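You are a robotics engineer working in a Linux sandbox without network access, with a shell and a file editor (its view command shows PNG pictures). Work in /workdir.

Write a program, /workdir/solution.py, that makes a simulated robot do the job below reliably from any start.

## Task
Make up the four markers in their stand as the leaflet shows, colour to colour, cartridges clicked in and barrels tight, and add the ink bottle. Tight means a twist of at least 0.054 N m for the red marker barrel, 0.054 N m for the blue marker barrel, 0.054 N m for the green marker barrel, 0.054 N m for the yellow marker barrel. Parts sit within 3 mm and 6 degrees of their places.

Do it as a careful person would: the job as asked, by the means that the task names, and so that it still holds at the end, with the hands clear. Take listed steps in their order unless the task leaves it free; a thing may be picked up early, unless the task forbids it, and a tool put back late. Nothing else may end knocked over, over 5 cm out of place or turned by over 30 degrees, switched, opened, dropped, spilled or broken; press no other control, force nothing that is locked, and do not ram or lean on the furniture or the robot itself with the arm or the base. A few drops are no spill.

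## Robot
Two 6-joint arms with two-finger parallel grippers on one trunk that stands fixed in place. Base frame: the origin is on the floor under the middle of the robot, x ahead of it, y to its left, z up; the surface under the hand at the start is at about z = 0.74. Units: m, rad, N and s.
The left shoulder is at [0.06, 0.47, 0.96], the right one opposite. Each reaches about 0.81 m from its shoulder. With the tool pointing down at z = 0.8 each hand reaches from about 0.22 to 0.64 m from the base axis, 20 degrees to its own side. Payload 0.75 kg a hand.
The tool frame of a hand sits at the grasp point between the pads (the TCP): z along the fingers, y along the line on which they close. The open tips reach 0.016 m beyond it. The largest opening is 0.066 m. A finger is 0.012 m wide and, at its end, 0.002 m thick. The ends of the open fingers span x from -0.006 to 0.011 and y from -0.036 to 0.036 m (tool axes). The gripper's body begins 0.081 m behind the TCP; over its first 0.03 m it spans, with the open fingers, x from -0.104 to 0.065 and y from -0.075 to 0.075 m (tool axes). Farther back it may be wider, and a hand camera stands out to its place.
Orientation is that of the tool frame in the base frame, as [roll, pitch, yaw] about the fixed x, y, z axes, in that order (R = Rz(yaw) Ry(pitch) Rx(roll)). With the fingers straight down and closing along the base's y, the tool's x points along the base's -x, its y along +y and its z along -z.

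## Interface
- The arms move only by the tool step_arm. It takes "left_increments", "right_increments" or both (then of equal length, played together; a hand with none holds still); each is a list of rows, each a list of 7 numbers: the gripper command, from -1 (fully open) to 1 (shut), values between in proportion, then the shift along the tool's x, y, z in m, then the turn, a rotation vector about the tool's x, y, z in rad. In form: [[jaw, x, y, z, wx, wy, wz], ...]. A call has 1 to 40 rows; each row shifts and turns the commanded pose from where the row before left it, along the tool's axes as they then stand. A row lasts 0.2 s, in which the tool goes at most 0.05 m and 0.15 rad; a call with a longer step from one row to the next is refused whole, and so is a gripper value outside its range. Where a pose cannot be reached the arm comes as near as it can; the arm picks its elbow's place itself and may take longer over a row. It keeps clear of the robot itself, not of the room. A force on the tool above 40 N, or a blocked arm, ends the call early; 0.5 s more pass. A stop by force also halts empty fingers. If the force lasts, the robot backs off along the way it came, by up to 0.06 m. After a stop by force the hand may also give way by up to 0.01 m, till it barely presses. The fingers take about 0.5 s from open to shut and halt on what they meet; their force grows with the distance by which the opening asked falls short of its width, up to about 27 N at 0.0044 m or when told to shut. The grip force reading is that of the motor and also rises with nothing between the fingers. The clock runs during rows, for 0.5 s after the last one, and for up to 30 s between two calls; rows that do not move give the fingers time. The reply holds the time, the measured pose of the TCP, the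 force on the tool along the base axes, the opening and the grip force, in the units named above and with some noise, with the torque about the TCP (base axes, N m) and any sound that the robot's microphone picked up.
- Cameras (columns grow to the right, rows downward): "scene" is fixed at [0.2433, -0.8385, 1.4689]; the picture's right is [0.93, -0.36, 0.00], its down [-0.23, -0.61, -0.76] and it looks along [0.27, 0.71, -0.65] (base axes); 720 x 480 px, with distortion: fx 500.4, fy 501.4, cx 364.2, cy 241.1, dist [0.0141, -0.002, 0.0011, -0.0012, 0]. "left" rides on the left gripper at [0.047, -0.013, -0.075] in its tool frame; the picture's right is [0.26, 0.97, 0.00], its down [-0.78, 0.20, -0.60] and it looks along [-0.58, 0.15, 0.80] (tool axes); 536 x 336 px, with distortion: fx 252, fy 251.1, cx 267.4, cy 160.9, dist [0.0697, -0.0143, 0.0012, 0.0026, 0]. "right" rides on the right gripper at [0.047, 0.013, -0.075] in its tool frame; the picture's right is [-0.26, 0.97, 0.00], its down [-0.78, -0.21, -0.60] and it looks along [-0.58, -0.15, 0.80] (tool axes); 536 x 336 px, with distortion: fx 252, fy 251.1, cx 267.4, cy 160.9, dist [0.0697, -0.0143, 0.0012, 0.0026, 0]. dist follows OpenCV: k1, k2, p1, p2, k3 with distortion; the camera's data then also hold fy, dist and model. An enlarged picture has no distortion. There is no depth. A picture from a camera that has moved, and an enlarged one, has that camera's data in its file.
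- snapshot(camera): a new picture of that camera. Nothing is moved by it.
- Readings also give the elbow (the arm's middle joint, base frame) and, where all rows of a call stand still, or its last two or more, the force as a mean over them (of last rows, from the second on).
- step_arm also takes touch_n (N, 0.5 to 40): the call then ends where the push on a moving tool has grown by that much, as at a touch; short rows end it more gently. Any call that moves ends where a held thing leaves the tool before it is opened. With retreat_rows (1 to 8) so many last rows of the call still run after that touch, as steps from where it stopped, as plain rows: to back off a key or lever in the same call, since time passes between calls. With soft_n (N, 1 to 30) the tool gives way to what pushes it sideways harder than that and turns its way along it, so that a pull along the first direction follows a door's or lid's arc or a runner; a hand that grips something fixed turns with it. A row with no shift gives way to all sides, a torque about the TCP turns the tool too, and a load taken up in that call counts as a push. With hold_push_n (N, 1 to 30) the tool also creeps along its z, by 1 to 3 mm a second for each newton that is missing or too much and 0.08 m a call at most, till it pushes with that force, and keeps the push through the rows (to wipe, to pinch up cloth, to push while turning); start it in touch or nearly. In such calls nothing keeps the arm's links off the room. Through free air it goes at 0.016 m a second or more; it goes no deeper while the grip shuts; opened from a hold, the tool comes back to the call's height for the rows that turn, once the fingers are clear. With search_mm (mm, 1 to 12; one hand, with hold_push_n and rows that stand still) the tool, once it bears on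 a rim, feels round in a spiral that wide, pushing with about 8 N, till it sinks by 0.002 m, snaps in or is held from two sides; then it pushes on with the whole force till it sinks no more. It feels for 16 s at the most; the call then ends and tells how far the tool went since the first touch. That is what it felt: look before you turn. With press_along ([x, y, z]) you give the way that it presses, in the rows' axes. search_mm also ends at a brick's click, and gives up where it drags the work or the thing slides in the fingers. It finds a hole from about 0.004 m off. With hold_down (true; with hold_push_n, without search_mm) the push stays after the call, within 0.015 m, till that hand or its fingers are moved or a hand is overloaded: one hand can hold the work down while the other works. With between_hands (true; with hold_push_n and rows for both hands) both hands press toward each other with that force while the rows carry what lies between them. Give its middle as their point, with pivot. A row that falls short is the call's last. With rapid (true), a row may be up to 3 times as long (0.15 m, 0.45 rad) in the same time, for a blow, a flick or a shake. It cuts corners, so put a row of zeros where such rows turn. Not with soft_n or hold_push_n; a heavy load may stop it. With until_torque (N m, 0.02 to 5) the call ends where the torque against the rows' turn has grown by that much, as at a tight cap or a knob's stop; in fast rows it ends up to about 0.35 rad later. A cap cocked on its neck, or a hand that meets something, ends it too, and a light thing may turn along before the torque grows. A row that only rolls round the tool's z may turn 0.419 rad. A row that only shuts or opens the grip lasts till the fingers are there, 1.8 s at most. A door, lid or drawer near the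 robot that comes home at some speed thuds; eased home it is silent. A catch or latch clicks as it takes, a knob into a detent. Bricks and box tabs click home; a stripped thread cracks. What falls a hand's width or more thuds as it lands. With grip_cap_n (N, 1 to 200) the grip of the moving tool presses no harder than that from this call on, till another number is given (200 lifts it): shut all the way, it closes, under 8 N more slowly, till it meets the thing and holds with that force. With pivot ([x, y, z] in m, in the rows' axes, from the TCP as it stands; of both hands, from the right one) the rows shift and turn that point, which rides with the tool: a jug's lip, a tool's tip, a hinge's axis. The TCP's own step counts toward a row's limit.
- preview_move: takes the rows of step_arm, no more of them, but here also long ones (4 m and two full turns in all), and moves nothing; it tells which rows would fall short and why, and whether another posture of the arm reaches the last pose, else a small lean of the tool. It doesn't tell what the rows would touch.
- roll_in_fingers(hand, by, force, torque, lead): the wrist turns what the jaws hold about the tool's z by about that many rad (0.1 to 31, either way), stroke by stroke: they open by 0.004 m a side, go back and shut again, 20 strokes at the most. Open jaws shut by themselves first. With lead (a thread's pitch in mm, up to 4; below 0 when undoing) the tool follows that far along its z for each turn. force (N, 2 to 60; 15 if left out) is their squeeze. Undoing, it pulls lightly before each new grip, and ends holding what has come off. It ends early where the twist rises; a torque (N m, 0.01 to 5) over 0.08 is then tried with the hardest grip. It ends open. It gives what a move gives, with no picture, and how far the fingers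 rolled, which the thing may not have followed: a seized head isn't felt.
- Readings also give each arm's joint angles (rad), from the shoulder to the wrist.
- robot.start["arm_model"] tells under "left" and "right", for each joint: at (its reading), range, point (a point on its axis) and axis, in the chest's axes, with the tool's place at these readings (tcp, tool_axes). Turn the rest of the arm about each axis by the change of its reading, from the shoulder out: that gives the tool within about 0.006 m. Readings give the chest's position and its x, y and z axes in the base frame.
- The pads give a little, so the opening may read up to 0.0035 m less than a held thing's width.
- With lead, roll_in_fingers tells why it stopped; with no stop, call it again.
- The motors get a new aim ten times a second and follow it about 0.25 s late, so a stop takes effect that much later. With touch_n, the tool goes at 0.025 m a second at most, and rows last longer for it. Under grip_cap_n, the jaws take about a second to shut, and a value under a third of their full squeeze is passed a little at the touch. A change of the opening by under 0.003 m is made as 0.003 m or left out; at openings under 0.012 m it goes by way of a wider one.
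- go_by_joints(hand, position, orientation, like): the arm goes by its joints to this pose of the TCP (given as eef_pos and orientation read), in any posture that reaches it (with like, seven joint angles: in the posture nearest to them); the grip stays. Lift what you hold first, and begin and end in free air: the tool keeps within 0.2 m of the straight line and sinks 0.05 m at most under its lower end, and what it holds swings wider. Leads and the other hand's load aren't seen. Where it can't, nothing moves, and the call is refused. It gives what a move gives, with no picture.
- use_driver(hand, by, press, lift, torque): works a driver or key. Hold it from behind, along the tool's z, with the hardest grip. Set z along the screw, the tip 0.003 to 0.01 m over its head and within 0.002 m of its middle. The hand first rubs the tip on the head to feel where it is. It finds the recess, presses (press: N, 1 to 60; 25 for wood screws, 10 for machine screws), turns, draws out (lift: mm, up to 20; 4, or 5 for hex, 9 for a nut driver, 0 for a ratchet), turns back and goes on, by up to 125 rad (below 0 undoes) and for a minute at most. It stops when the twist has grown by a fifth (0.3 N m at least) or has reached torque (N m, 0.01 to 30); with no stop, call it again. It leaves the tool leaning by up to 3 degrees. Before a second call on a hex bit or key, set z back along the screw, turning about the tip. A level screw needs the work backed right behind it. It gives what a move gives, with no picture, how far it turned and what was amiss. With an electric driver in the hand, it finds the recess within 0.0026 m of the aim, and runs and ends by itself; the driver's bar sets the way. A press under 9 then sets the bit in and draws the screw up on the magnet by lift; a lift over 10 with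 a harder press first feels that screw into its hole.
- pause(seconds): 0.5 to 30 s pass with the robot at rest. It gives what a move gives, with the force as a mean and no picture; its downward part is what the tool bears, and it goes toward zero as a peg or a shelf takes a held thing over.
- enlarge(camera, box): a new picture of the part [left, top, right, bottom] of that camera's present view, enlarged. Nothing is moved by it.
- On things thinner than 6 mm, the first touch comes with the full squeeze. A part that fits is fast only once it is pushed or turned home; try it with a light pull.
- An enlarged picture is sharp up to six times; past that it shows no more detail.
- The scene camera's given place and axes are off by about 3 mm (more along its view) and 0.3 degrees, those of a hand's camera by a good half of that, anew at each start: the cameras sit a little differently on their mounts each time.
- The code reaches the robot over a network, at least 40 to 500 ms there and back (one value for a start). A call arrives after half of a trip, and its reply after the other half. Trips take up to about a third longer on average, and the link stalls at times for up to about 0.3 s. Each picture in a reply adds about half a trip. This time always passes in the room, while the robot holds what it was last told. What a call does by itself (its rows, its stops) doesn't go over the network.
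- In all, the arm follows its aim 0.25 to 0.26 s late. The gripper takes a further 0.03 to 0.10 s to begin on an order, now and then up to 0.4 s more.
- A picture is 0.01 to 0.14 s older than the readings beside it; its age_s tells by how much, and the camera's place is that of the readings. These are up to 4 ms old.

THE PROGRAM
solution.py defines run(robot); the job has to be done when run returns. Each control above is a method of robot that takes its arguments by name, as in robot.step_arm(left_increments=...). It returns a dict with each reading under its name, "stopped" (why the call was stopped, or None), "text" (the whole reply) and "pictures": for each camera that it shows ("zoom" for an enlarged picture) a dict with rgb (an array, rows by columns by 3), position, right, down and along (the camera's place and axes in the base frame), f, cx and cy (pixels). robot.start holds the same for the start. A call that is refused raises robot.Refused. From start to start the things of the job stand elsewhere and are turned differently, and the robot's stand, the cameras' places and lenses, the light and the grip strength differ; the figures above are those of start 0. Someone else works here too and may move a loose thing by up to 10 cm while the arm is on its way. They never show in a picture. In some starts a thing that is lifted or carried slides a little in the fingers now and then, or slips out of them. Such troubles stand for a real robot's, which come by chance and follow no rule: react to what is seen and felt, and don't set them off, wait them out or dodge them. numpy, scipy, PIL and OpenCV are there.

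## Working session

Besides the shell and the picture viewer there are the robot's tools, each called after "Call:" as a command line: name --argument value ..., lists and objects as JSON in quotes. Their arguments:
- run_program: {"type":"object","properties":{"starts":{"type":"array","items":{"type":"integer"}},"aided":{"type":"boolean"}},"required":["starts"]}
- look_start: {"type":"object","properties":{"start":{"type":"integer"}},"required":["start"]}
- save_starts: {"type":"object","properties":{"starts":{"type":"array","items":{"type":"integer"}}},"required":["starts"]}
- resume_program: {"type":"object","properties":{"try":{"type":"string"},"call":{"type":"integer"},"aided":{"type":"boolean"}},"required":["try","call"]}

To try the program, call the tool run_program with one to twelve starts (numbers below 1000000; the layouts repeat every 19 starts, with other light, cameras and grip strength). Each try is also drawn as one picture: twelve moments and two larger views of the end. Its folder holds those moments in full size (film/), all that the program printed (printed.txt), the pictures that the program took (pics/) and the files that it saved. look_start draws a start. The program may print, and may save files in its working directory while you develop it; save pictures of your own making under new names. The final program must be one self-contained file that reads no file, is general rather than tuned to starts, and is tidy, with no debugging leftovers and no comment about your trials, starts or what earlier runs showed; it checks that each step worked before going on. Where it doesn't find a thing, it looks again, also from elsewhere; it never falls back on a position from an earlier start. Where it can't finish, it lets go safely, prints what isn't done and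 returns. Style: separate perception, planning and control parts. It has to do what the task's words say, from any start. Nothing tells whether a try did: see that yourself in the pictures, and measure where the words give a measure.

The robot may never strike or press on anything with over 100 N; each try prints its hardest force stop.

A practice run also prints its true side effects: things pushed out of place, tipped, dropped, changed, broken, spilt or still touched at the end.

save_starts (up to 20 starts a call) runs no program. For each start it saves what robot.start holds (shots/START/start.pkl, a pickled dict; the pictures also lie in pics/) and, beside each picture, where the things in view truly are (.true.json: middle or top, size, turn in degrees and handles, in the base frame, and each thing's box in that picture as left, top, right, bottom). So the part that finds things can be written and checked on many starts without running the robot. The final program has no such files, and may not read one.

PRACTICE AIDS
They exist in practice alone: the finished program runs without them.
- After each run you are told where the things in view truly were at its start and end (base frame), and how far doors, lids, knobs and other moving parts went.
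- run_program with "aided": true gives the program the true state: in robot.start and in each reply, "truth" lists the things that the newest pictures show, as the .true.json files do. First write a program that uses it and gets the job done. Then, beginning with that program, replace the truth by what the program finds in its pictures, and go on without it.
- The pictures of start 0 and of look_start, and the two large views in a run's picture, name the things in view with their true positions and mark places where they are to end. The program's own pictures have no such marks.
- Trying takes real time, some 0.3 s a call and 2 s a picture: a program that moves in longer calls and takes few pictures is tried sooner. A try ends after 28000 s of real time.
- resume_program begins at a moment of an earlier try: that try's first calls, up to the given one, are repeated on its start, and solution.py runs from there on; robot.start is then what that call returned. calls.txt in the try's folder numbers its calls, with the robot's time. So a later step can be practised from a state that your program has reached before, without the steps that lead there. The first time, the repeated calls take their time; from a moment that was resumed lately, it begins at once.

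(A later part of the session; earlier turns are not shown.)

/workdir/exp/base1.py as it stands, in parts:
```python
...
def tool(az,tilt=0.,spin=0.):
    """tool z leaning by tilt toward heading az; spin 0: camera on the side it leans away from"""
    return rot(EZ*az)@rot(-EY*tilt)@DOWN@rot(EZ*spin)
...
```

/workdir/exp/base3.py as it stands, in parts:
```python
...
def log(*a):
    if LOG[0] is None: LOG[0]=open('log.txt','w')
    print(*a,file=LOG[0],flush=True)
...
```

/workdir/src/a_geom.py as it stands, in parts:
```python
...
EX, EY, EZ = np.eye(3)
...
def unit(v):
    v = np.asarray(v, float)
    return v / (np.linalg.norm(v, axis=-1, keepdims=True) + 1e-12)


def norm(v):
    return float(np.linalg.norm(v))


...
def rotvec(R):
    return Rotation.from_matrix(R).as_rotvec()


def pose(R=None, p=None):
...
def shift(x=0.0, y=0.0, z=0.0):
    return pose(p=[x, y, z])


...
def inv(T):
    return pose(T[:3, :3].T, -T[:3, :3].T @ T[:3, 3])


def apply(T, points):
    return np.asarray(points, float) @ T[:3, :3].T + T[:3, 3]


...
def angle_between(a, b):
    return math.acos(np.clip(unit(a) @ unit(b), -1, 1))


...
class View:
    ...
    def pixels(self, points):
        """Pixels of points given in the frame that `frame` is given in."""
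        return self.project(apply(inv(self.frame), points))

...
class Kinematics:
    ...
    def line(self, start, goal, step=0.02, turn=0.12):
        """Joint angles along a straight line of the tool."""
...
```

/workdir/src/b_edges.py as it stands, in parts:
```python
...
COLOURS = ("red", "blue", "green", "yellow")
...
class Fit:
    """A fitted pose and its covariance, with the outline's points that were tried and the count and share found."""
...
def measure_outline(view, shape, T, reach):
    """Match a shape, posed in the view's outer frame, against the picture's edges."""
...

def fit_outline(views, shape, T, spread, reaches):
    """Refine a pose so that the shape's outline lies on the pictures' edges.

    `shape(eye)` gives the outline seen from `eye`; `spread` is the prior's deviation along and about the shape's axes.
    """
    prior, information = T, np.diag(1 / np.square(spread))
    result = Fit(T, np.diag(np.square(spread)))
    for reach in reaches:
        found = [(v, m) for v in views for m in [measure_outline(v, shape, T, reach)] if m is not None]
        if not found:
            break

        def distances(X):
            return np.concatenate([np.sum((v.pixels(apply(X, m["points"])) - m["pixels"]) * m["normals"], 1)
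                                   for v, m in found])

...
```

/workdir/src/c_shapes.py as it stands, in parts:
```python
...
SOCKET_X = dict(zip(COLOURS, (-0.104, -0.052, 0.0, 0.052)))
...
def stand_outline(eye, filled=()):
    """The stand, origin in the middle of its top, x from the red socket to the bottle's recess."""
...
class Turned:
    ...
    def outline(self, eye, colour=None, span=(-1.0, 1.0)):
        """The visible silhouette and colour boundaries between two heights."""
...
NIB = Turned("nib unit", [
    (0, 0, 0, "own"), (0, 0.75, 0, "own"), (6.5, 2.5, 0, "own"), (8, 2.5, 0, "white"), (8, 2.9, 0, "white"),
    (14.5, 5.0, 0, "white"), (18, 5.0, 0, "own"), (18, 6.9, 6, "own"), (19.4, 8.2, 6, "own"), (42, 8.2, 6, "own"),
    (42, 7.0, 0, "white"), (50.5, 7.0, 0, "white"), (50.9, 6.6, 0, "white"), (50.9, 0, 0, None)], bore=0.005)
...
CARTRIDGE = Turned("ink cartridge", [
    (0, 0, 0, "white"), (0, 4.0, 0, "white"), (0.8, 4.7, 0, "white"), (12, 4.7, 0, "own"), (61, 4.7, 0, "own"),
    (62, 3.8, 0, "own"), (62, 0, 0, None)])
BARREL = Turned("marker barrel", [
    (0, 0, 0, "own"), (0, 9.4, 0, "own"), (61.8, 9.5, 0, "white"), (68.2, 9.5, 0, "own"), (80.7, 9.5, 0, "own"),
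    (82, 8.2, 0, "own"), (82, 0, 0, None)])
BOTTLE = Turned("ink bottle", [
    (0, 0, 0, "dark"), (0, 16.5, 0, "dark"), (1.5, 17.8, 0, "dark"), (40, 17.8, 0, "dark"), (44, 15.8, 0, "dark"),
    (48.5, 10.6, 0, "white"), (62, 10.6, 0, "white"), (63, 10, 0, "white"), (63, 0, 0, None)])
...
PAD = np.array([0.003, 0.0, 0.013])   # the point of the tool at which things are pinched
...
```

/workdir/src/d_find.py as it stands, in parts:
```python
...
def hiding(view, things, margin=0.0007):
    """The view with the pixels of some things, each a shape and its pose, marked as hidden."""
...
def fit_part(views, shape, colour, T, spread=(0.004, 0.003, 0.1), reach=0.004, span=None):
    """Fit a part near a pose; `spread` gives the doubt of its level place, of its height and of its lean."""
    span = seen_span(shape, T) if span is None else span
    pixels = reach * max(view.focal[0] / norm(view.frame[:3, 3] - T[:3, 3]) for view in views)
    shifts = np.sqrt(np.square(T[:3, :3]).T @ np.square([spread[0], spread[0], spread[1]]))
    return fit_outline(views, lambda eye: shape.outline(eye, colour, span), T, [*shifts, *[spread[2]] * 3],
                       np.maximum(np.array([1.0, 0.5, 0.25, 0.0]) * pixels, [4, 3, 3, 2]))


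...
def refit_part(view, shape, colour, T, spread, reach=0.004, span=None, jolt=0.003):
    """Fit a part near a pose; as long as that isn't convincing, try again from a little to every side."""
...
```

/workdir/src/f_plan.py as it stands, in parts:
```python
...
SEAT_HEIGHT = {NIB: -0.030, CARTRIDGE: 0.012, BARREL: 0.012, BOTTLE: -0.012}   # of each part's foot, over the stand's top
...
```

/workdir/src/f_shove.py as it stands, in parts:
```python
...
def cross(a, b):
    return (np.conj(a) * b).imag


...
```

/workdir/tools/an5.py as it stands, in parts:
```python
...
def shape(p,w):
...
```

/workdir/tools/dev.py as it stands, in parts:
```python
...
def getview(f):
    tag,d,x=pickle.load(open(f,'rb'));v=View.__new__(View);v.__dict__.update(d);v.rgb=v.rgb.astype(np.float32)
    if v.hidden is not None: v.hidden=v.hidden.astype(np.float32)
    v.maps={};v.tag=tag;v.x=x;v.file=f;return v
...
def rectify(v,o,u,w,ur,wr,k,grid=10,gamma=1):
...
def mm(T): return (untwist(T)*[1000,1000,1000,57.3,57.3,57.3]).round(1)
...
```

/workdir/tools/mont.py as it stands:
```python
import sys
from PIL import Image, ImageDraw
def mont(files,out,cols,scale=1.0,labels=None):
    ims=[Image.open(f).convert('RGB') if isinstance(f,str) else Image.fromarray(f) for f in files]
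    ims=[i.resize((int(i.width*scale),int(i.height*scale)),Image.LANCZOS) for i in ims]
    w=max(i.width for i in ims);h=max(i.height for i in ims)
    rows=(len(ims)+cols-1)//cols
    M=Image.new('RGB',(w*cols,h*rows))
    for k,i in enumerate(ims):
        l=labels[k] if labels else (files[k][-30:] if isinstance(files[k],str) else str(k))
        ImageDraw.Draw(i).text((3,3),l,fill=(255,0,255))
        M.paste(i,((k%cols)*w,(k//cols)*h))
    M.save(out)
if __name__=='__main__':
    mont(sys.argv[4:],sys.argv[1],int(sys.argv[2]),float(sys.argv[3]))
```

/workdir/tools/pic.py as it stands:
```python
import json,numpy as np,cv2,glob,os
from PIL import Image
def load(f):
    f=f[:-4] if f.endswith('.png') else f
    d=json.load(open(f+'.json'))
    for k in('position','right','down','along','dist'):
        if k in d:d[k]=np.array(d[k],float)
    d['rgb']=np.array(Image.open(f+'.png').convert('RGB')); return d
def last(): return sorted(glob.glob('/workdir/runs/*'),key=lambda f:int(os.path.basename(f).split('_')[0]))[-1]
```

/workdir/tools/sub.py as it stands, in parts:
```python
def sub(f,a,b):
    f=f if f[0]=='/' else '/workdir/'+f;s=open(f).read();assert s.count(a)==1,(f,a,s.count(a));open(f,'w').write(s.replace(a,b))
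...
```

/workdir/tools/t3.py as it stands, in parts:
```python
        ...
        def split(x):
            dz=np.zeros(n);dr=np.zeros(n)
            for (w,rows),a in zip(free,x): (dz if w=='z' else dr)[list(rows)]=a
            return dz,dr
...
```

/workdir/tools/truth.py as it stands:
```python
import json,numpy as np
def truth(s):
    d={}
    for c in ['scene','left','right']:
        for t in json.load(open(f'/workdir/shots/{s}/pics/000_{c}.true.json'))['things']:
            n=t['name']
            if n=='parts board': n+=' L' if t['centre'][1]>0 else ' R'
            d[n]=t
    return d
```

View /workdir/v/a.png

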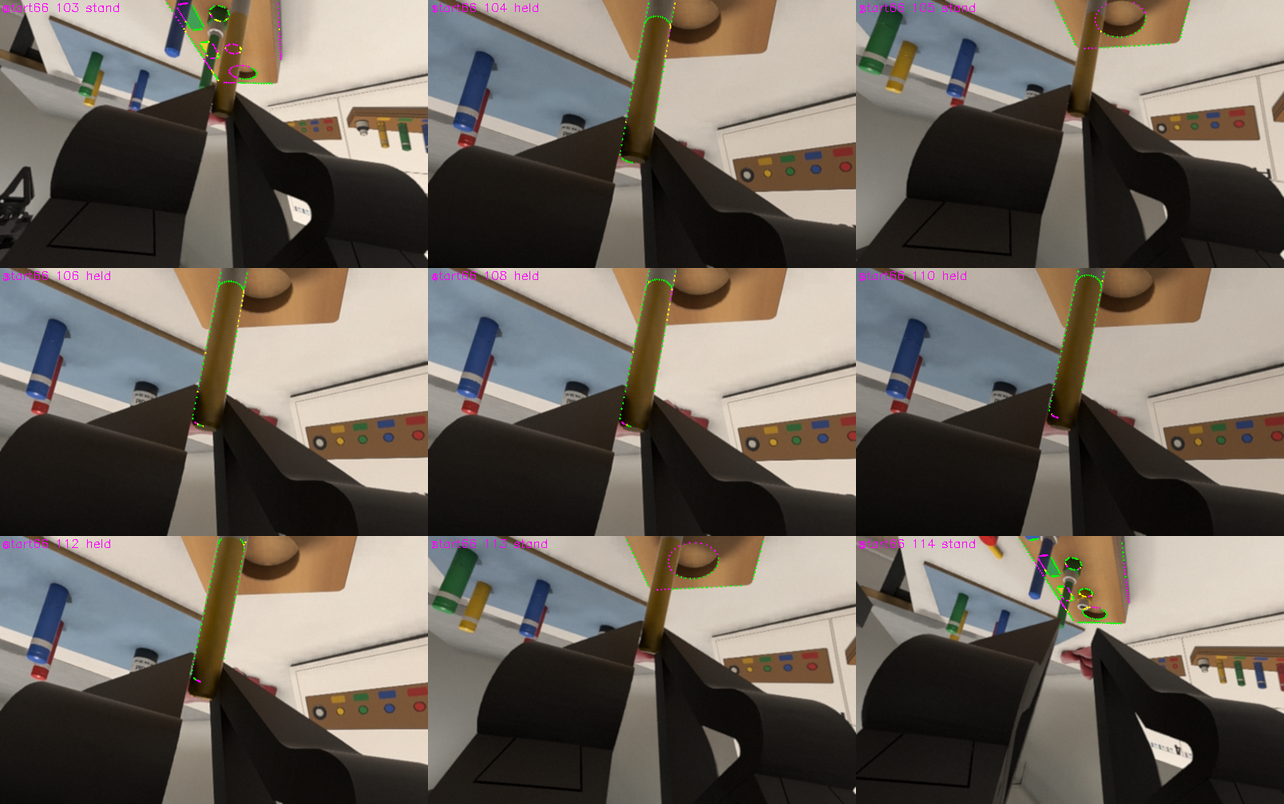

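```bash
cd /workdir && cat > /tmp/a.py <<'E'
exec(open('/workdir/tools/dev.py').read())
ims=[]
for n in (102,104,106,108,110,112):
    v=getview(glob.glob(f'/workdir/runs/053_start66/view_{n:03d}_*.pkl')[0]);T=v.x['T']
    g=inv(v.tool)@T
    print(n,mm(g),'pad in part',(apply(inv(g),PAD)*1000).round(1),v.rgb.shape,v.focal)
    im=rectify(v,T[:3,3],unit(np.cross(T[:3,2],v.frame[:3,3]-T[:3,3])),T[:3,2],(-14,14),(-6,72),7,gamma=.7)
    ims.append(im)
cv2.imwrite('v/a.png',np.hstack(ims)[...,::-1])
E
python3 /tmp/a.py
```

```text
102 [  41.3    4.5   54.6 -102.2 -102.4   41.4] pad in part [-3.6  0.6 56.7] (332, 536, 3) [344.9 344.9]
104 [  41.4    4.5   54.6 -102.  -102.3   41.9] pad in part [-3.4  0.8 56.7] (332, 536, 3) [353.6 353.6]
106 [  42.1    4.9   55.8 -102.3 -103.    41.8] pad in part [-3.4  0.5 58.1] (332, 536, 3) [353.6 353.6]
108 [  42.8    4.9   55.  -102.2 -102.9   42.1] pad in part [-3.3 -0.3 58. ] (332, 536, 3) [355.1 355.1]
110 [  44.1    5.7   57.  -102.  -103.    42.8] pad in part [-3.5  0.5 60.4] (332, 536, 3) [350.7 350.7]
112 [  46.1    5.4   56.9 -102.4 -103.5   42.2] pad in part [-3.1 -1.8 61.6] (332, 536, 3) [353.6 353.6]
```

View /workdir/v/a.png

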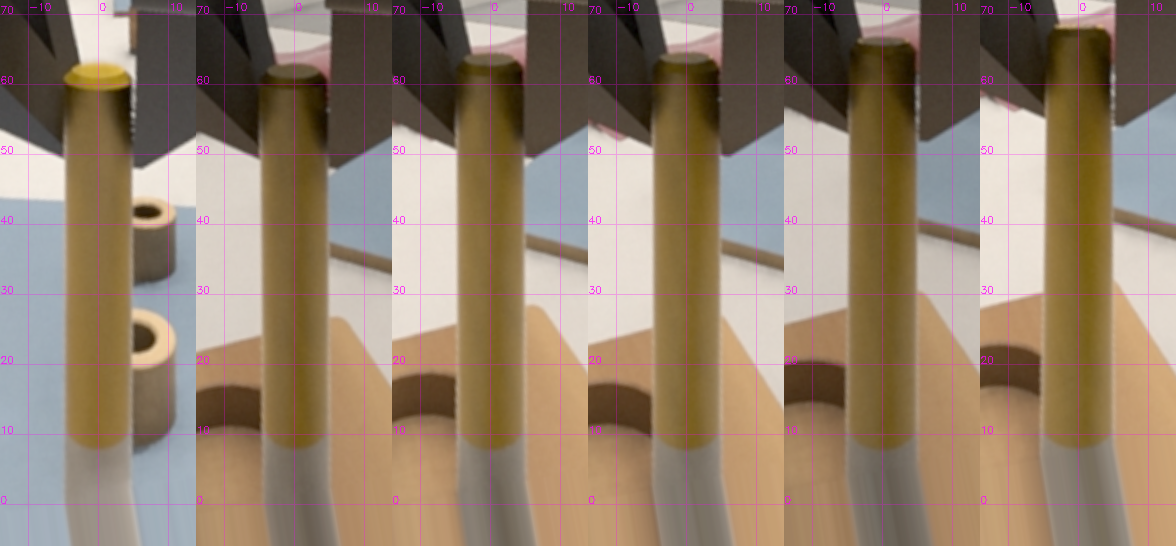

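```bash
cd /workdir && python3 - <<'E'
exec(open('/workdir/tools/sub.py').read())
sub('b_edges.py','''def fit_outline(views, shape, T, spread, reaches):
    """Refine a pose so that the shape's outline lies on the pictures' edges.

    `shape(eye)` gives the outline seen from `eye`; `spread` is the prior's deviation along and about the shape's axes.
    """
    prior, information = T, np.diag(1 / np.square(spread))
    result = Fit(T, np.diag(np.square(spread)))
''','''def fit_outline(views, shape, T, spread, reaches, play=np.zeros(6)):
    """Refine a pose so that the shape's outline lies on the pictures' edges.

    `shape(eye)` gives the outline seen from `eye`; `spread` is the prior's deviation along and about the shape's axes,
    `play` one more motion that it is apt to make.
    """
    result = Fit(T, np.diag(np.square(spread)) + np.outer(play, play))
    prior, information = T, np.linalg.inv(result.covariance)
''')
E
cat tools/sub.py; grep -n "fit_part(\|refit_part(" src/*.py
```

```text
def sub(f,a,b):
    f=f if f[0]=='/' else '/workdir/'+f;s=open(f).read();assert s.count(a)==1,(f,a,s.count(a));open(f,'w').write(s.replace(a,b))
def cut(f,a,b,new):
    f=f if f[0]=='/' else '/workdir/'+f;s=open(f).read();i=s.index(a);j=s.index(b,i) if b else len(s);open(f,'w').write(s[:i]+new+s[j:])
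src/d_find.py:117:def fit_part(views, shape, colour, T, spread=(0.004, 0.003, 0.1), reach=0.004, span=None):
src/d_find.py:131:def refit_part(view, shape, colour, T, spread, reach=0.004, span=None, jolt=0.003):
src/d_find.py:133:    best = fit_part([view], shape, colour, T, spread, reach, span)
src/d_find.py:139:        fits = [fit_part([view], shape, colour, start @ pose(p=jolt * way), spread, reach, span)
src/d_find.py:166:                fit = fit_part([view], shape, colour, T, (0.01, 0.004, 0.12))
src/d_find.py:183:        checks = [fit_part([view], shape, colour, fit.T, (0.002, 0.001, 0.03), 0.003) for view in views]
src/d_find.py:198:    fits = [refit_part(view, shape, colour, expected, (0.002, 0.002, 0.04), 0.003, (-1, 1))]
src/d_find.py:212:        others = [fit_part([view], shape, colour, turned(T, roll), (0.003, 0.003, 0.1), 0.003, (-1, 1))
src/d_find.py:215:        fits += [refit_part(view, shape, colour, fit.T, (0.003, 0.003, 0.1), 0.003, (-1, 1)) for fit in others[:2]]
src/d_find.py:230:    fits = [refit_part(view, shape, colour, T, spread, span=(-1, 1))]
src/d_find.py:233:        fits.append(refit_part(view, shape, colour, moved, spread, span=(-1, 1)))
src/h_hand.py:184:        fits = [refit_part(view, part.shape, part.colour, part.T, (0.005, 0.003, 0.08), 0.005)]
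src/h_hand.py:196:                fit = fit_part([view], other.shape, other.colour, other.T, (0.004, 0.001, 0.02), 0.005)
src/h_hand.py:369:        fits = [fit_part([view], shape, part.colour, T, (0.0015, 0.003, 0.1), 0.004, (rim - T[2, 3], 1.0))Traceback (most recent call last):
  File "<stdin>", line 2, in <module>
  File "<string>", line 2, in sub
FileNotFoundError: [Errno 2] No such file or directory: '/workdir/b_edges.py'
```

```bash
cd /workdir && python3 - <<'E'
exec(open('/workdir/tools/sub.py').read())
sub('src/b_edges.py','''def fit_outline(views, shape, T, spread, reaches):
    """Refine a pose so that the shape's outline lies on the pictures' edges.

    `shape(eye)` gives the outline seen from `eye`; `spread` is the prior's deviation along and about the shape's axes.
    """
    prior, information = T, np.diag(1 / np.square(spread))
    result = Fit(T, np.diag(np.square(spread)))
''','''def fit_outline(views, shape, T, spread, reaches, play=(0.0,) * 6):
    """Refine a pose so that the shape's outline lies on the pictures' edges.

    `shape(eye)` gives the outline seen from `eye`; `spread` is the prior's deviation along and about the shape's axes,
    `play` one more motion that it is apt to make.
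    """
    result = Fit(T, np.diag(np.square(spread)) + np.outer(play, play))
    prior, information = T, np.linalg.inv(result.covariance)
''')
sub('src/d_find.py','''def fit_part(views, shape, colour, T, spread=(0.004, 0.003, 0.1), reach=0.004, span=None):''','''def fit_part(views, shape, colour, T, spread=(0.004, 0.003, 0.1), reach=0.004, span=None, play=(0.0,) * 6):''')
sub('src/d_find.py','''* pixels, [4, 3, 3, 2]))''','''* pixels, [4, 3, 3, 2]), play)''')
sub('src/d_find.py','''def refit_part(view, shape, colour, T, spread, reach=0.004, span=None, jolt=0.003):''','''def refit_part(view, shape, colour, T, spread, reach=0.004, span=None, play=(0.0,) * 6):''')
sub('src/d_find.py','''    best = fit_part([view], shape, colour, T, spread, reach, span)
''','''    best = fit_part([view], shape, colour, T, spread, reach, span, play)
''')
sub('src/d_find.py','''start @ pose(p=jolt * way), spread, reach, span)''','''start @ pose(p=0.003 * way), spread, reach, span, play)''')
E
cat > tools/t33.py <<'E'
# held-fit sequences during insertions: old fit vs a prior with a pivot about the pads
exec(open('/workdir/tools/dev.py').read())
import re
def seqs(kind='cartridge',first=48):
    for d in sorted(glob.glob('/workdir/runs/0[45]*/log.txt')):
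        r=d.split('/')[-2]
        if int(r[:3])<first: continue
        cur=None
        for l in open(d).read().splitlines():
            m=re.match(r'(\d+) pick (.*?) ([LR]) merit \S+ tilt (\d+)',l)
            if m:
                if cur and cur['ev']: yield cur
                cur=dict(run=r,call=int(m.group(1)),name=m.group(2),ev=[]) if kind in m.group(2) else None
            if cur is None: continue
            m=re.match(r'\s+(\d+) (held|stand) v(\d+) \(\[(.*?)\], (\S+), (\d+)\)(.*)',l)
            if m: cur['ev'].append((m.group(2),int(m.group(3)),m.group(7)))
            m=re.match(r'\s+(\d+) probe (\w) \[(.*?)\]',l)
            if m: cur['ev'].append(('probe',eval(m.group(3)),m.group(2)))
            if ' seat ' in l or ' received' in l:
                if ' seat ' in l: yield cur;cur=None
                else: cur['ev']=[]
def gv(r,n): return getview(glob.glob(f'/workdir/runs/{r}/view_{n:03d}_*.pkl')[0])
if __name__=='__main__' and 'NOMAIN' not in globals():
  K=CARTRIDGE
  for s in seqs():
    P=[e for e in s['ev'] if e[0]=='probe']
    if len(P)<4: continue
    g=None;line=[];lean=None
    for e in s['ev']:
        if e[0]=='held':
            v=gv(s['run'],e[1]);old=inv(v.tool)@v.x['T']
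            if g is None: g=old;g0=old;lean=math.degrees(angle_between(g[:3,2],-EZ));continue
            p,w=apply(inv(g),PAD),g[:3,:3].T@EY
            f=refit_part(v,K,v.x['colour'],v.tool@g,(float(sys.argv[1]),)*2+(float(sys.argv[2]),),.003,(-1,1),float(sys.argv[3])*np.r_[np.cross(p,w),w])
            g=inv(v.tool)@f.T;d=(f.T[:3,3]-v.x['T'][:3,3])*1000;sup=f.support
            sl=(apply(inv(g),PAD)[2]-apply(inv(g0),PAD)[2])*1000;so=(apply(inv(old),PAD)[2]-apply(inv(g0),PAD)[2])*1000
        if e[0]=='probe': line.append(f'{e[1][2]:.1f}>{e[1][2]+d[2]:.1f}(xy{norm(d[:2]):.1f} sl{so:.1f}>{sl:.1f})')
    print(s['run'],s['call'],round(lean),' '.join(line[:9]))
E
python3 tools/t33.py .001 .02 .1
```

```text
048_start23 566 42 6.5>6.7(xy0.1 sl2.4>2.2) 6.6>6.9(xy0.2 sl2.2>2.0) 6.7>6.9(xy0.2 sl2.3>2.1) 7.0>7.1(xy0.1 sl2.2>2.1) 0.7>0.8(xy0.1 sl2.2>2.1)
050_start50 559 42 7.2>6.8(xy1.3 sl-1.0>0.0) 7.1>6.8(xy2.9 sl-1.3>0.2) 7.5>6.4(xy1.3 sl-1.9>-0.5) 6.7>6.3(xy2.4 sl-2.0>-0.4) 7.4>7.2(xy3.9 sl-2.3>-0.3) 6.2>7.0(xy5.9 sl-1.6>0.3) 5.4>7.3(xy11.4 sl-2.4>1.4) 1.3>4.3(xy15.9 sl-3.1>2.2)
051_start68 422 21 6.8>6.8(xy0.0 sl-0.1>-0.1) 7.1>7.0(xy0.1 sl-0.2>-0.2) 7.3>7.2(xy0.0 sl-0.4>-0.3) 7.0>6.8(xy0.1 sl-0.6>-0.5) 0.4>0.4(xy0.0 sl-0.7>-0.6)
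053_start66 502 43 7.6>7.6(xy0.0 sl0.0>0.0) 6.3>7.8(xy2.6 sl1.4>-0.1) 6.3>7.6(xy2.5 sl1.3>0.0) 4.0>4.6(xy1.1 sl3.7>3.1) 1.5>3.3(xy3.0 sl4.9>3.3)
053_start87 603 30 10.2>10.2(xy0.0 sl-0.1>-0.0) 11.1>11.0(xy0.0 sl-0.2>-0.1) 11.7>11.7(xy0.0 sl-0.4>-0.3) 11.9>11.9(xy0.0 sl-0.5>-0.4) 12.3>12.2(xy0.0 sl-0.6>-0.5) 12.0>11.9(xy0.0 sl-0.6>-0.5) 12.4>12.4(xy0.0 sl-0.5>-0.5) 12.3>12.3(xy0.0 sl-0.5>-0.5) 10.1>10.3(xy0.1 sl0.4>0.1)
053_start87 1034 37 9.8>9.6(xy0.1 sl-0.3>-0.1) 11.1>10.9(xy0.1 sl-0.5>-0.3) 10.7>10.5(xy0.1 sl-0.6>-0.4) 11.3>11.1(xy0.1 sl-1.3>-1.1) 11.5>11.5(xy0.1 sl-1.2>-1.3) 11.4>11.4(xy0.0 sl-1.3>-1.3) 3.8>3.8(xy0.1 sl-1.4>-1.4) 11.8>11.5(xy0.0 sl-2.0>-1.7) 2.3>2.2(xy0.0 sl-1.8>-1.7)
053_start87 1217 36 11.4>11.5(xy0.1 sl0.3>0.2) 12.1>12.2(xy0.1 sl0.4>0.3) 12.6>12.7(xy0.1 sl0.4>0.3) 12.8>12.9(xy0.0 sl0.5>0.4) 12.9>12.9(xy0.0 sl0.3>0.3) 12.8>12.8(xy0.0 sl0.5>0.4) 12.6>12.7(xy0.0 sl0.5>0.5) 12.9>12.9(xy0.0 sl0.4>0.4) 2.1>1.9(xy0.0 sl0.1>0.3)
053_start87 1404 15 9.2>9.2(xy0.0 sl-0.0>-0.0) 9.3>9.1(xy0.1 sl-0.3>-0.1) 9.5>9.4(xy0.1 sl-0.5>-0.4) 2.9>2.6(xy0.1 sl-0.8>-0.6)
```

```bash
cd /workdir && cat > /tmp/a.py <<'E'
NOMAIN=1
exec(open('/workdir/tools/t33.py').read())
ims=[]
for r,ns in (('053_start66',(104,108,110,112)),('050_start50',(109,115,119,121))):
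  for n in ns:
    v=gv(r,n);T=v.x['T']
    v2=copy.copy(v);v2.rgb=255*(v.rgb/255)**.6;v2.rgb[...,2]+=60*v.hidden;v2.rgb=v2.rgb.clip(0,255)
    im=cv2.resize(u8(v2),None,fx=3,fy=3,interpolation=cv2.INTER_CUBIC)
    m=measure_outline(v,lambda e:CARTRIDGE.outline(e,v.x['colour']),T,3)
    for p,o,q in zip(m['pixels'],m['offsets'],m['quality']):
        c=(0,255,0) if q>.2 and abs(o)<1 else (255,255,0) if q>.2 else (255,0,255)
        x=(p+.5)*3-.5;cv2.circle(im,(int(x[0]),int(x[1])),1,c,-1)
    c=(v.pixels(apply(T,EZ*.056))*3).astype(int);im=cv2.copyMakeBorder(im,150,150,150,150,0)
    ims.append(im[c[1]:c[1]+300,c[0]:c[0]+300])
mont(ims,'v/a.png',4,1)
E
python3 /tmp/a.py
```

```text
(no output)
```

View /workdir/v/a.png

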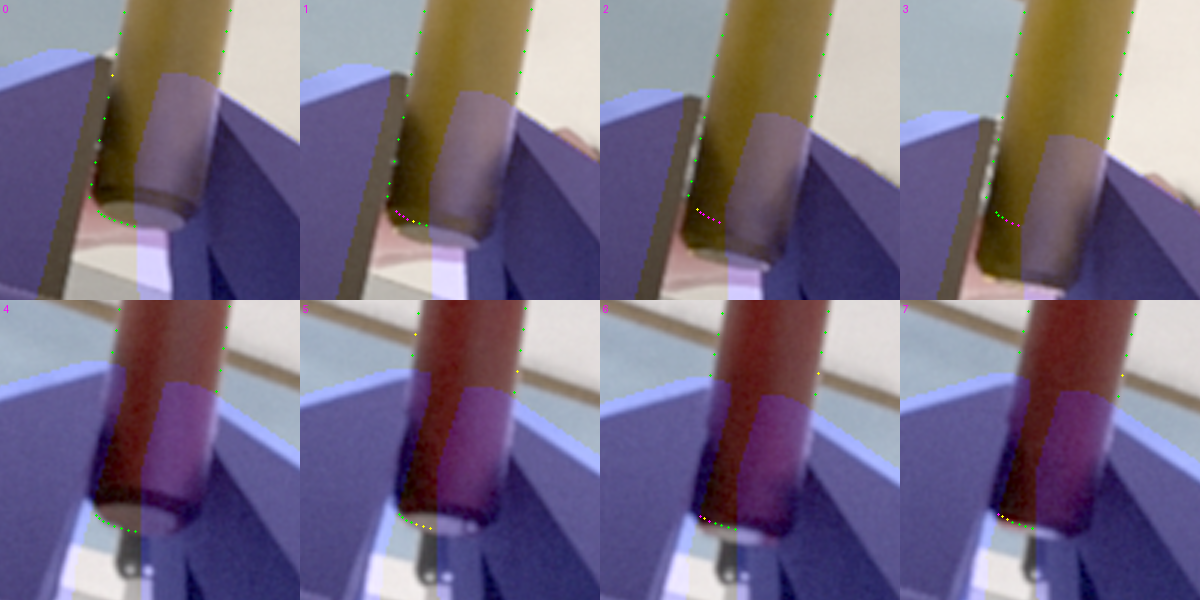

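```bash
cd /workdir && for a in ".0005 .01 .1" ".0003 .01 .15"; do echo $a; python3 tools/t33.py $a | grep "start50\|start66\|start23"; done
cat > /tmp/a.py <<'E'
NOMAIN=1
exec(open('/workdir/tools/t33.py').read())
for kind,K in (('cartridge',CARTRIDGE),('nib',NIB),('barrel',BARREL),('bottle',BOTTLE)):
  R=[]
  for s in seqs(kind):
    g=None;last=None
    for e in s['ev']:
        if e[0]=='held':
            v=gv(s['run'],e[1]);new=inv(v.tool)@v.x['T']
            if g is not None:
                d=new@inv(g);p=apply(inv(g),PAD)
                mv=(apply(new,p)-PAD);R.append((s['run'],e[1],last,round(math.degrees(angle_between(g[:3,2],-EZ))),round(-mv@g[:3,2]*1000,1),round(norm(mv-g[:3,2]*(mv@g[:3,2]))*1000,1),np.degrees(rotvec(d[:3,:3])).round(1)))
            g=new;last='carry'
        if e[0]=='probe': last='probe'
  for w in('carry','probe'):
    A=np.array([[r[4],r[5],*r[6]] for r in R if r[2]==w])
    if len(A): print(kind,w,len(A),'slide out',np.percentile(A[:,0],[0,3,50,97,100]).round(1),'side',np.percentile(A[:,1],[50,97,100]).round(1),'rot sd',A[:,2:].std(0).round(2))
  for r in R:
    if abs(r[4])>1.5: print('   ',*r)
E
python3 /tmp/a.py
```

```text
.0005 .01 .1
048_start23 566 42 6.5>8.7(xy2.3 sl2.4>0.2) 6.6>8.6(xy2.0 sl2.2>0.3) 6.7>8.6(xy2.0 sl2.3>0.3) 7.0>8.8(xy1.9 sl2.2>0.4) 0.7>2.5(xy1.9 sl2.2>0.4)
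050_start50 559 42 7.2>6.4(xy0.8 sl-1.0>0.2) 7.1>6.4(xy1.6 sl-1.3>0.4) 7.5>6.7(xy3.1 sl-1.9>-2.2) 6.7>6.1(xy1.6 sl-2.0>-2.1) 7.4>6.6(xy0.5 sl-2.3>-1.9) 6.2>6.6(xy1.4 sl-1.6>-1.6) 5.4>5.7(xy5.4 sl-2.4>0.2) 1.3>2.9(xy10.9 sl-3.1>0.8)
053_start66 502 43 7.6>7.6(xy0.1 sl0.0>-0.0) 6.3>7.8(xy2.5 sl1.4>-0.1) 6.3>7.8(xy2.8 sl1.3>-0.1) 4.0>7.8(xy4.7 sl3.7>0.1) 1.5>7.6(xy9.2 sl4.9>-0.3)
.0003 .01 .15
048_start23 566 42 6.5>8.8(xy2.5 sl2.4>0.1) 6.6>8.7(xy2.2 sl2.2>0.1) 6.7>8.8(xy2.2 sl2.3>0.2) 7.0>9.0(xy2.1 sl2.2>0.2) 0.7>2.7(xy2.1 sl2.2>0.2)
050_start50 559 42 7.2>6.4(xy1.6 sl-1.0>0.1) 7.1>6.3(xy0.9 sl-1.3>0.4) 7.5>3.5(xy7.4 sl-1.9>0.6) 6.7>2.9(xy5.1 sl-2.0>0.7) 7.4>0.5(xy3.2 sl-2.3>3.8) 6.2>1.0(xy1.1 sl-1.6>4.0) 5.4>0.7(xy14.5 sl-2.4>8.3) 1.3>-1.5(xy19.1 sl-3.1>8.6)
053_start66 502 43 7.6>7.6(xy0.1 sl0.0>-0.0) 6.3>7.8(xy2.5 sl1.4>-0.1) 6.3>7.7(xy2.7 sl1.3>-0.1) 4.0>8.0(xy6.1 sl3.7>-0.0) 1.5>7.4(xy8.8 sl4.9>-0.1)
cartridge carry 163 slide out [-3.3 -1.5  0.1  2.4  3.4] side [0.7 2.9 4.1] rot sd [0.28 0.81 0.15]
cartridge probe 79 slide out [-1.9 -1.4 -0.1  1.1  2.4] side [0.3 1.4 2.4] rot sd [0.53 1.35 0.38]
    048_start19 99 carry 31 1.7 1.4 [-0.1  0.3  0. ]
    048_start20 88 carry 15 -2.0 2.1 [-0.6 -1.3  0.2]
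    048_start21 117 carry 24 1.6 2.3 [ 0.1  1.9 -0. ]
    048_start23 87 carry 19 3.4 4.1 [ 0.2  2.8 -0.1]
    048_start23 107 carry 42 2.4 2.6 [ 0.  0. -0.]
    048_start28 85 carry 15 -2.2 2.1 [-0.1 -1.3  0. ]
    048_start28 93 carry 29 2.3 3.9 [ 0.3  3.3 -0.1]
    050_start40 99 carry 16 3.3 1.5 [ 0.2  0.5 -0.1]
    050_start40 101 probe 16 -1.9 0.8 [ 0.5  3.2 -0.1]
    050_start42 95 carry 16 -3.3 2.2 [-0.3 -0.6  0.1]
    050_start46 95 carry 15 1.8 1.8 [ 0.6  1.  -0.1]
    051_start54 103 carry 20 -2.4 3.1 [-0.1 -2.   0.1]
    051_start56 85 carry 15 2.8 2.9 [ 0.5  2.  -0.2]
    051_start57 92 carry 15 2.5 2.6 [ 0.1  1.7 -0. ]
    051_start59 126 carry 25 2.4 3.5 [ 0.4  3.  -0.2]
    051_start62 105 carry 19 2.0 2.3 [ 0.2  1.7 -0.1]
    051_start68 98 carry 16 2.1 2.1 [-0.1  1.3  0. ]
    053_start63 87 probe 26 -1.6 2.4 [-0.6 -1.9  0.3]
    053_start66 78 carry 16 -1.6 2.0 [ 1.1 -0.8 -0.3]
    053_start66 110 probe 43 2.4 0.8 [-0.4  0.2  0.3]
    053_start86 104 carry 43 2.5 2.4 [-0.3 -0.5  0.3]
nib carry 160 slide out [-0.9 -0.3  0.   2.1  2.8] side [0.1 1.5 3.9] rot sd [0.56 0.42 1.38]
nib probe 121 slide out [-1.8 -0.5 -0.1  0.2  2.3] side [0.1 0.3 1.2] rot sd [0.48 1.14 1.12]
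    048_start30 50 probe 16 2.3 0.1 [-1.8  1.9 -0.2]
    050_start38 81 carry 17 2.5 2.8 [ 1.2 -1.7  0.4]
    050_start40 92 carry 16 2.2 0.4 [-0.4 -0.1 -0. ]
    050_start41 52 carry 16 2.1 0.8 [ 0.1 -0.9  0.5]
    050_start43 62 carry 16 2.4 3.9 [-0.5 -3.6  0.5]
    051_start53 36 carry 15 2.8 0.1 [0.6 1.1 1. ]
    051_start68 53 carry 16 2.5 0.8 [ 0.8 -0.9 -0.2]
    053_start63 39 probe 16 -1.8 0.6 [ -1.9  -5.7 -11.8]
    053_start66 35 carry 17 1.8 0.6 [-0.2 -0.3 -0.1]
barrel carry 160 slide out [-2.7 -1.6 -0.1  1.4  3.1] side [0.2 0.7 1.2] rot sd [0.31 0.49 0.04]
barrel probe 3 slide out [-0.1 -0.1  0.1  0.1  0.1] side [0.  0.1 0.1] rot sd [0.22 0.29 0.05]
    048_start28 131 carry 1 -1.7 0.8 [-0.3 -0.5 -0. ]
    048_start29 134 carry 1 1.9 0.5 [ 0.1  0.2 -0. ]
    048_start30 155 carry 0 -1.6 0.7 [ 0.1 -0.1  0. ]
    050_start43 119 carry 1 2.1 0.7 [ 0.2  0.3 -0. ]
    050_start43 129 carry 1 3.1 0.9 [0.  0.5 0. ]
    050_start45 133 carry 1 -2.7 1.2 [ 0.3 -0.4  0. ]
    050_start50 177 carry 1 -1.8 0.9 [-0.1 -0.4 -0. ]
    053_start63 131 carry 0 -1.6 0.7 [ 0.1 -0.3 -0. ]
    053_start66 154 carry 0 -1.8 0.7 [-0.  -0.4  0. ]
bottle carry 40 slide out [-2.2 -0.5  0.1  1.3  5.9] side [0.2 0.8 1.3] rot sd [0.58 1.45 0.1 ]
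bottle probe 35 slide out [-4.  -2.7 -0.1  4.4  5.4] side [0.3 1.7 1.7] rot sd [1.75 3.03 0.35]
    048_start23 164 carry 0 -2.2 1.3 [ 0.3 -7.  -0. ]
    048_start30 179 probe 1 -2.7 1.7 [ 3.  -9.4 -0.3]
    048_start30 189 probe 12 -2.5 0.9 [ 5.8 -2.2  1.1]
    048_start30 195 probe 15 5.4 1.2 [0.1 2.2 0.2]
    048_start30 197 probe 13 2.9 0.2 [-0.7 -0.8 -0.2]
    048_start30 199 probe 13 -2.1 0.2 [ 0.8 -0.2  0.2]
    048_start30 201 probe 14 3.7 0.2 [-0.4 -0.9 -0.2]
    048_start30 205 probe 14 2.2 0.8 [ 2.9 -1.2  0.5]
    048_start30 207 probe 17 -4.0 0.8 [-1.7  0.6 -0.4]
    048_start30 209 probe 15 4.4 0.6 [ 2.4 -0.2  0.6]
    053_start86 152 carry 10 5.9 0.8 [ 0.6 -0.1 -0.1]
    053_start87 280 probe 1 -1.9 1.0 [ 0.3 -5.   0.1]
```

```bash
cd /workdir && cat > /tmp/a.py <<'E'
NOMAIN=1
exec(open('/workdir/tools/t33.py').read())
R=[]
for s in seqs('cartridge'):
    H=[e for e in s['ev'] if e[0]=='held'];P=[e for e in s['ev'] if e[0]=='probe']
    if not H or not P: continue
    v=gv(s['run'],H[0][1]);g=inv(v.tool)@v.x['T'];p=apply(inv(g),PAD)*1000
    R.append((round(math.degrees(angle_between(g[:3,2],-EZ))),len(P),round(norm(p[:2]),1),round(p[2],1),s['run'],s['call'],P[0][2],[x[1][2] for x in P][:8]))
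for lo,hi in((0,12),(12,18),(18,23),(23,28),(28,33),(33,39),(39,70)):
    S=[r for r in R if lo<=r[0]<hi]
    if S: print(lo,hi,len(S),'probes',np.bincount([min(r[1],6) for r in S])[1:],'off',np.percentile([r[2] for r in S],[50,90,100]).round(1),'h',np.percentile([r[3] for r in S],[0,50,100]))
for r in sorted(R):
    if r[0]>=33: print(*r)
E
python3 /tmp/a.py
```

```text
12 18 56 probes [50  5  0  1] off [0.6 1.5 3.5] h [51.  54.  56.9]
18 23 17 probes [14  1  1  0  1] off [0.7 1.4 2.7] h [51.6 53.8 56.7]
23 28 7 probes [5 2] off [1.  1.9 2. ] h [47.6 52.5 54.4]
28 33 27 probes [24  2  0  0  0  1] off [1.4 2.4 3.8] h [49.9 53.2 55.8]
33 39 19 probes [16  1  0  0  0  2] off [1.6 3.2 4.7] h [51.8 54.1 57.7]
39 70 37 probes [30  3  1  0  2  1] off [1.8 4.1 8.5] h [48.9 53.3 56.7]
35 1 1.5 51.8 048_start36 605 l [2.4]
36 1 0.2 56.2 048_start30 638 l [2.1]
36 1 0.5 52.0 051_start57 588 l [3.0]
36 1 0.8 54.6 050_start40 638 l [2.7]
36 1 1.6 53.1 051_start56 580 l [3.0]
36 1 2.4 53.4 051_start52 547 l [2.8]
36 1 2.6 53.8 051_start68 647 l [1.4]
36 2 0.8 52.0 050_start46 584 l [7.4, 1.9]
36 9 2.5 54.1 053_start87 1217 l [11.4, 12.1, 12.6, 12.8, 12.9, 12.8, 12.6, 12.9]
37 1 0.7 54.1 051_start59 729 l [2.2]
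37 1 1.2 52.8 048_start21 643 l [2.7]
37 1 1.9 54.3 050_start38 616 l [0.4]
37 1 2.3 57.1 050_start44 661 l [0.2]
37 1 2.8 55.7 051_start51 501 l [2.6]
37 9 4.6 53.6 053_start87 1034 l [9.8, 11.1, 10.7, 11.3, 11.5, 11.4, 3.8, 11.8]
38 1 0.4 53.8 051_start62 631 l [1.3]
38 1 0.5 55.9 048_start19 554 l [0.1]
38 1 2.8 55.8 051_start64 476 l [2.9]
38 1 4.7 57.7 053_start87 551 l [1.8]
40 1 5.7 53.4 050_start41 354 l [1.2]
41 1 0.8 49.6 053_start63 551 l [1.4]
41 1 0.9 50.8 050_start45 395 l [1.6]
41 1 1.6 50.7 051_start53 522 l [2.8]
41 1 1.8 52.9 050_start47 497 l [1.8]
41 1 1.8 55.9 050_start50 446 l [1.0]
41 1 2.1 54.6 048_start31 481 l [3.0]
41 1 2.5 55.9 048_start26 590 l [2.0]
41 2 1.3 53.4 048_start25 489 l [7.9, 1.8]
42 1 0.1 54.9 048_start36 658 l [1.1]
42 1 0.7 55.7 048_start28 511 l [1.1]
42 1 1.2 54.2 050_start41 502 l [1.3]
42 1 1.3 55.7 048_start33 480 l [2.2]
42 1 1.6 54.7 050_start41 450 l [2.3]
42 1 1.8 52.7 050_start45 443 l [2.0]
42 1 2.6 51.7 051_start64 533 l [0.9]
42 1 2.6 55.2 050_start45 492 l [2.6]
42 1 2.8 53.2 050_start42 662 l [1.0]
42 1 4.1 54.5 048_start31 535 l [2.9]
42 1 4.1 54.6 048_start31 586 l [1.8]
42 5 1.9 51.4 048_start23 566 l [6.5, 6.6, 6.7, 7.0, 0.7]
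42 8 7.0 53.2 050_start50 559 l [7.2, 7.1, 7.5, 6.7, 7.4, 6.2, 5.4, 1.3]
43 1 0.2 53.6 050_start39 695 l [3.0]
43 1 0.8 53.3 048_start20 555 l [0.7]
43 1 1.1 53.9 050_start41 404 l [2.5]
43 1 1.4 52.5 048_start26 644 l [1.6]
43 1 1.6 52.3 053_start86 534 l [-0.9]
43 1 2.1 53.3 051_start55 510 l [0.4]
43 1 2.2 53.2 050_start50 396 r [2.2]
43 1 2.7 50.0 048_start31 723 r [2.8]
43 1 3.5 50.9 048_start26 536 l [1.7]
43 1 8.5 48.9 050_start50 506 l [1.2]
43 5 3.6 56.7 053_start66 502 l [7.6, 6.3, 6.3, 4.0, 1.5]
44 1 1.6 53.0 048_start26 475 l [3.1]
44 2 0.5 54.4 050_start45 546 l [8.3, 2.8]
49 3 3.4 52.0 050_start50 729 r [7.5, 6.9, 1.4]
54 2 3.7 54.6 053_start66 620 r [8.6, 2.5]
```

```bash
cd /workdir && cat > tools/t34.py <<'E'
# close stand fits during insertions: nominal prior (as logged) against the wide view's pose as the prior
NOMAIN=1
exec(open('/workdir/tools/t33.py').read())
def refit(v,prior,filled,things,sz):
    slack=.003;reach=slack*v.focal[0]/norm(v.frame[:3,3]-prior[:3,3])
    return fit_outline([hiding(v,things)],lambda eye:stand_outline(eye,filled),prior,[slack,slack,sz,.008,.008,5*slack],(2*reach+4,reach+3,4,3,2))
R=[]
for s in seqs('cartridge'):
    ev=s['ev'];col=s['name'].split()[0]
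    idx=[i for i,e in enumerate(ev) if e[0]=='probe']
    if not idx: continue
    i0=idx[0]
    S=[e for e in ev[:i0] if e[0]=='stand'];H=[e for e in ev[:i0] if e[0]=='held']
    wide,close,held=gv(s['run'],S[-2][1]),gv(s['run'],S[-1][1]),gv(s['run'],H[-1][1])
    g=inv(held.tool)@held.x['T'];W=wide.x['T'];pr=close.x['prior']
    things=[(NIB,pr@shift(x,0,SEAT_HEIGHT[NIB])) for x in SOCKET_X.values()]+[(CARTRIDGE,close.tool@g)]
    seat=np.array([SOCKET_X[col],0,.02]);old=refit(close,pr,COLOURS,things,.002);shown=old.tried>=40
    o=apply(old.T if shown else pr,seat);out=[]
    for sz in(.002,.001):
        f=refit(close,W,COLOURS,things,sz);out.append((apply(f.T if shown else W,seat)-o)*1000)
    out.append((apply(W,seat)-o)*1000)
    P=[e[1] for e in ev if e[0]=='probe']
    R.append((s['run'],s['call'],old.tried,np.array(out),P))
pickle.dump(R,open('/tmp/R.pkl','wb'))
ok=[r for r in R if len(r[4])==1]
for k,n in enumerate(('z2','z1','wide only')):
    D=np.array([r[3][k] for r in ok]);print(n,'first-probe successes',len(ok),'xy change',np.percentile(norm(D[:,:2],axis=1) if 0 else np.linalg.norm(D[:,:2],axis=1),[50,75,90,97,100]).round(1),'z',np.percentile(D[:,2],[3,50,97]).round(1))
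for r in R:
    if len(r[4])>1: print(r[0],r[1],r[2],*[x.round(1) for x in r[3]],'stop',r[4][0][2],'n',len(r[4]))
E
python3 tools/t34.py
```

```text
z2 first-probe successes 139 xy change [0.1 0.2 0.4 0.6 1.1] z [-0.5  0.   0.3]
z1 first-probe successes 139 xy change [0.1 0.2 0.5 0.8 1. ] z [-0.8 -0.   0.4]
wide only first-probe successes 139 xy change [0.7 1.  1.4 1.8 2.4] z [-1.6 -0.2  1.1]
048_start23 427 136 [ 0. -0. -0.] [ 0.  -0.  -0.1] [ 0.   0.2 -0.1] stop 5.1 n 3
048_start23 566 10 [ 0.   0.  -0.3] [ 0.   0.  -0.3] [ 0.   0.  -0.3] stop 6.5 n 5
048_start25 489 62 [0. 0. 0.] [ 0.   0.  -0.2] [ 1.  -1.4 -0.9] stop 7.9 n 2
048_start28 444 116 [-0.   0.1  0.2] [-0.1  0.2  0.2] [ 0.2 -0.7  0.8] stop 6.2 n 2
050_start38 547 99 [0. 0. 0.] [ 0.1 -0.  -0.1] [ 0.2 -0.1 -1. ] stop 6.4 n 2
050_start39 553 97 [0.  0.  0.1] [-0.   0.1  0.2] [-0.2  0.8  0.6] stop 7.1 n 2
050_start40 459 236 [0. 0. 0.] [0.  0.1 0.2] [-0.2  0.1  0. ] stop 4.5 n 2
050_start40 522 127 [-0.  0. -0.] [-0.   0.1  0. ] [0.1 0.2 0.3] stop 7.5 n 2
050_start45 546 162 [-0.1  0.3  0.3] [-0.2  0.3  0.3] [-1.   0.8  0. ] stop 8.3 n 2
050_start46 407 237 [-0.  -0.  -0.1] [-0.  -0.  -0.1] [-0.  -0.1 -0.5] stop 5.7 n 2
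050_start46 584 66 [ 0.2 -0.1  0.2] [ 0.2 -0.2  0.2] [ 0.3 -0.9  0.5] stop 7.4 n 2
050_start50 559 0 [-0.  -0.  -0.3] [-0.  -0.  -0.3] [-0.  -0.  -0.3] stop 7.2 n 8
050_start50 729 5 [ 0. -0. -0.] [ 0. -0. -0.] [ 0. -0. -0.] stop 7.5 n 3
051_start54 510 226 [ 0.  0. -0.] [-0.   0.1  0. ] [0.6 1.3 0.3] stop 9.4 n 2
051_start68 422 231 [-0.1  0.1  0.1] [-0.   0.1  0.2] [-0.6  0.7  0.4] stop 6.8 n 5
053_start63 428 231 [-0.  -0.1 -0.2] [-0.  -0.2 -0.3] [-0.3 -1.  -0.6] stop 7.6 n 2
053_start66 442 132 [ 0.  0. -0.] [ 0.   0.  -0.1] [ 0.  -0.1 -0.4] stop 6.5 n 2
053_start66 502 54 [-0.2  0.1 -0. ] [-0.3  0.  -0.3] [-0.1 -0.2 -1.3] stop 7.6 n 5
053_start66 620 0 [-0.   0.1 -0.3] [-0.   0.1 -0.3] [-0.   0.1 -0.3] stop 8.6 n 2
053_start86 362 234 [ 0. -0. -0.] [ 0. -0. -0.] [-0.1 -0.2 -0.1] stop 5.9 n 2
053_start87 603 57 [-2.6  0.3  1.5] [-2.2  0.2  1.2] [-3.7 -0.8  1. ] stop 10.2 n 24
053_start87 1034 69 [-1.6  0.7  1.1] [-1.4  0.6  0.8] [-2.7  0.6  0.6] stop 9.8 n 9
053_start87 1217 53 [-0.5  2.7  2.1] [-0.5  2.7  2.1] [-1.3  2.9  2.1] stop 11.4 n 9
053_start87 1404 250 [0.1 0.  0.1] [0.1 0.  0. ] [ 1.   0.2 -0.2] stop 9.2 n 4
```

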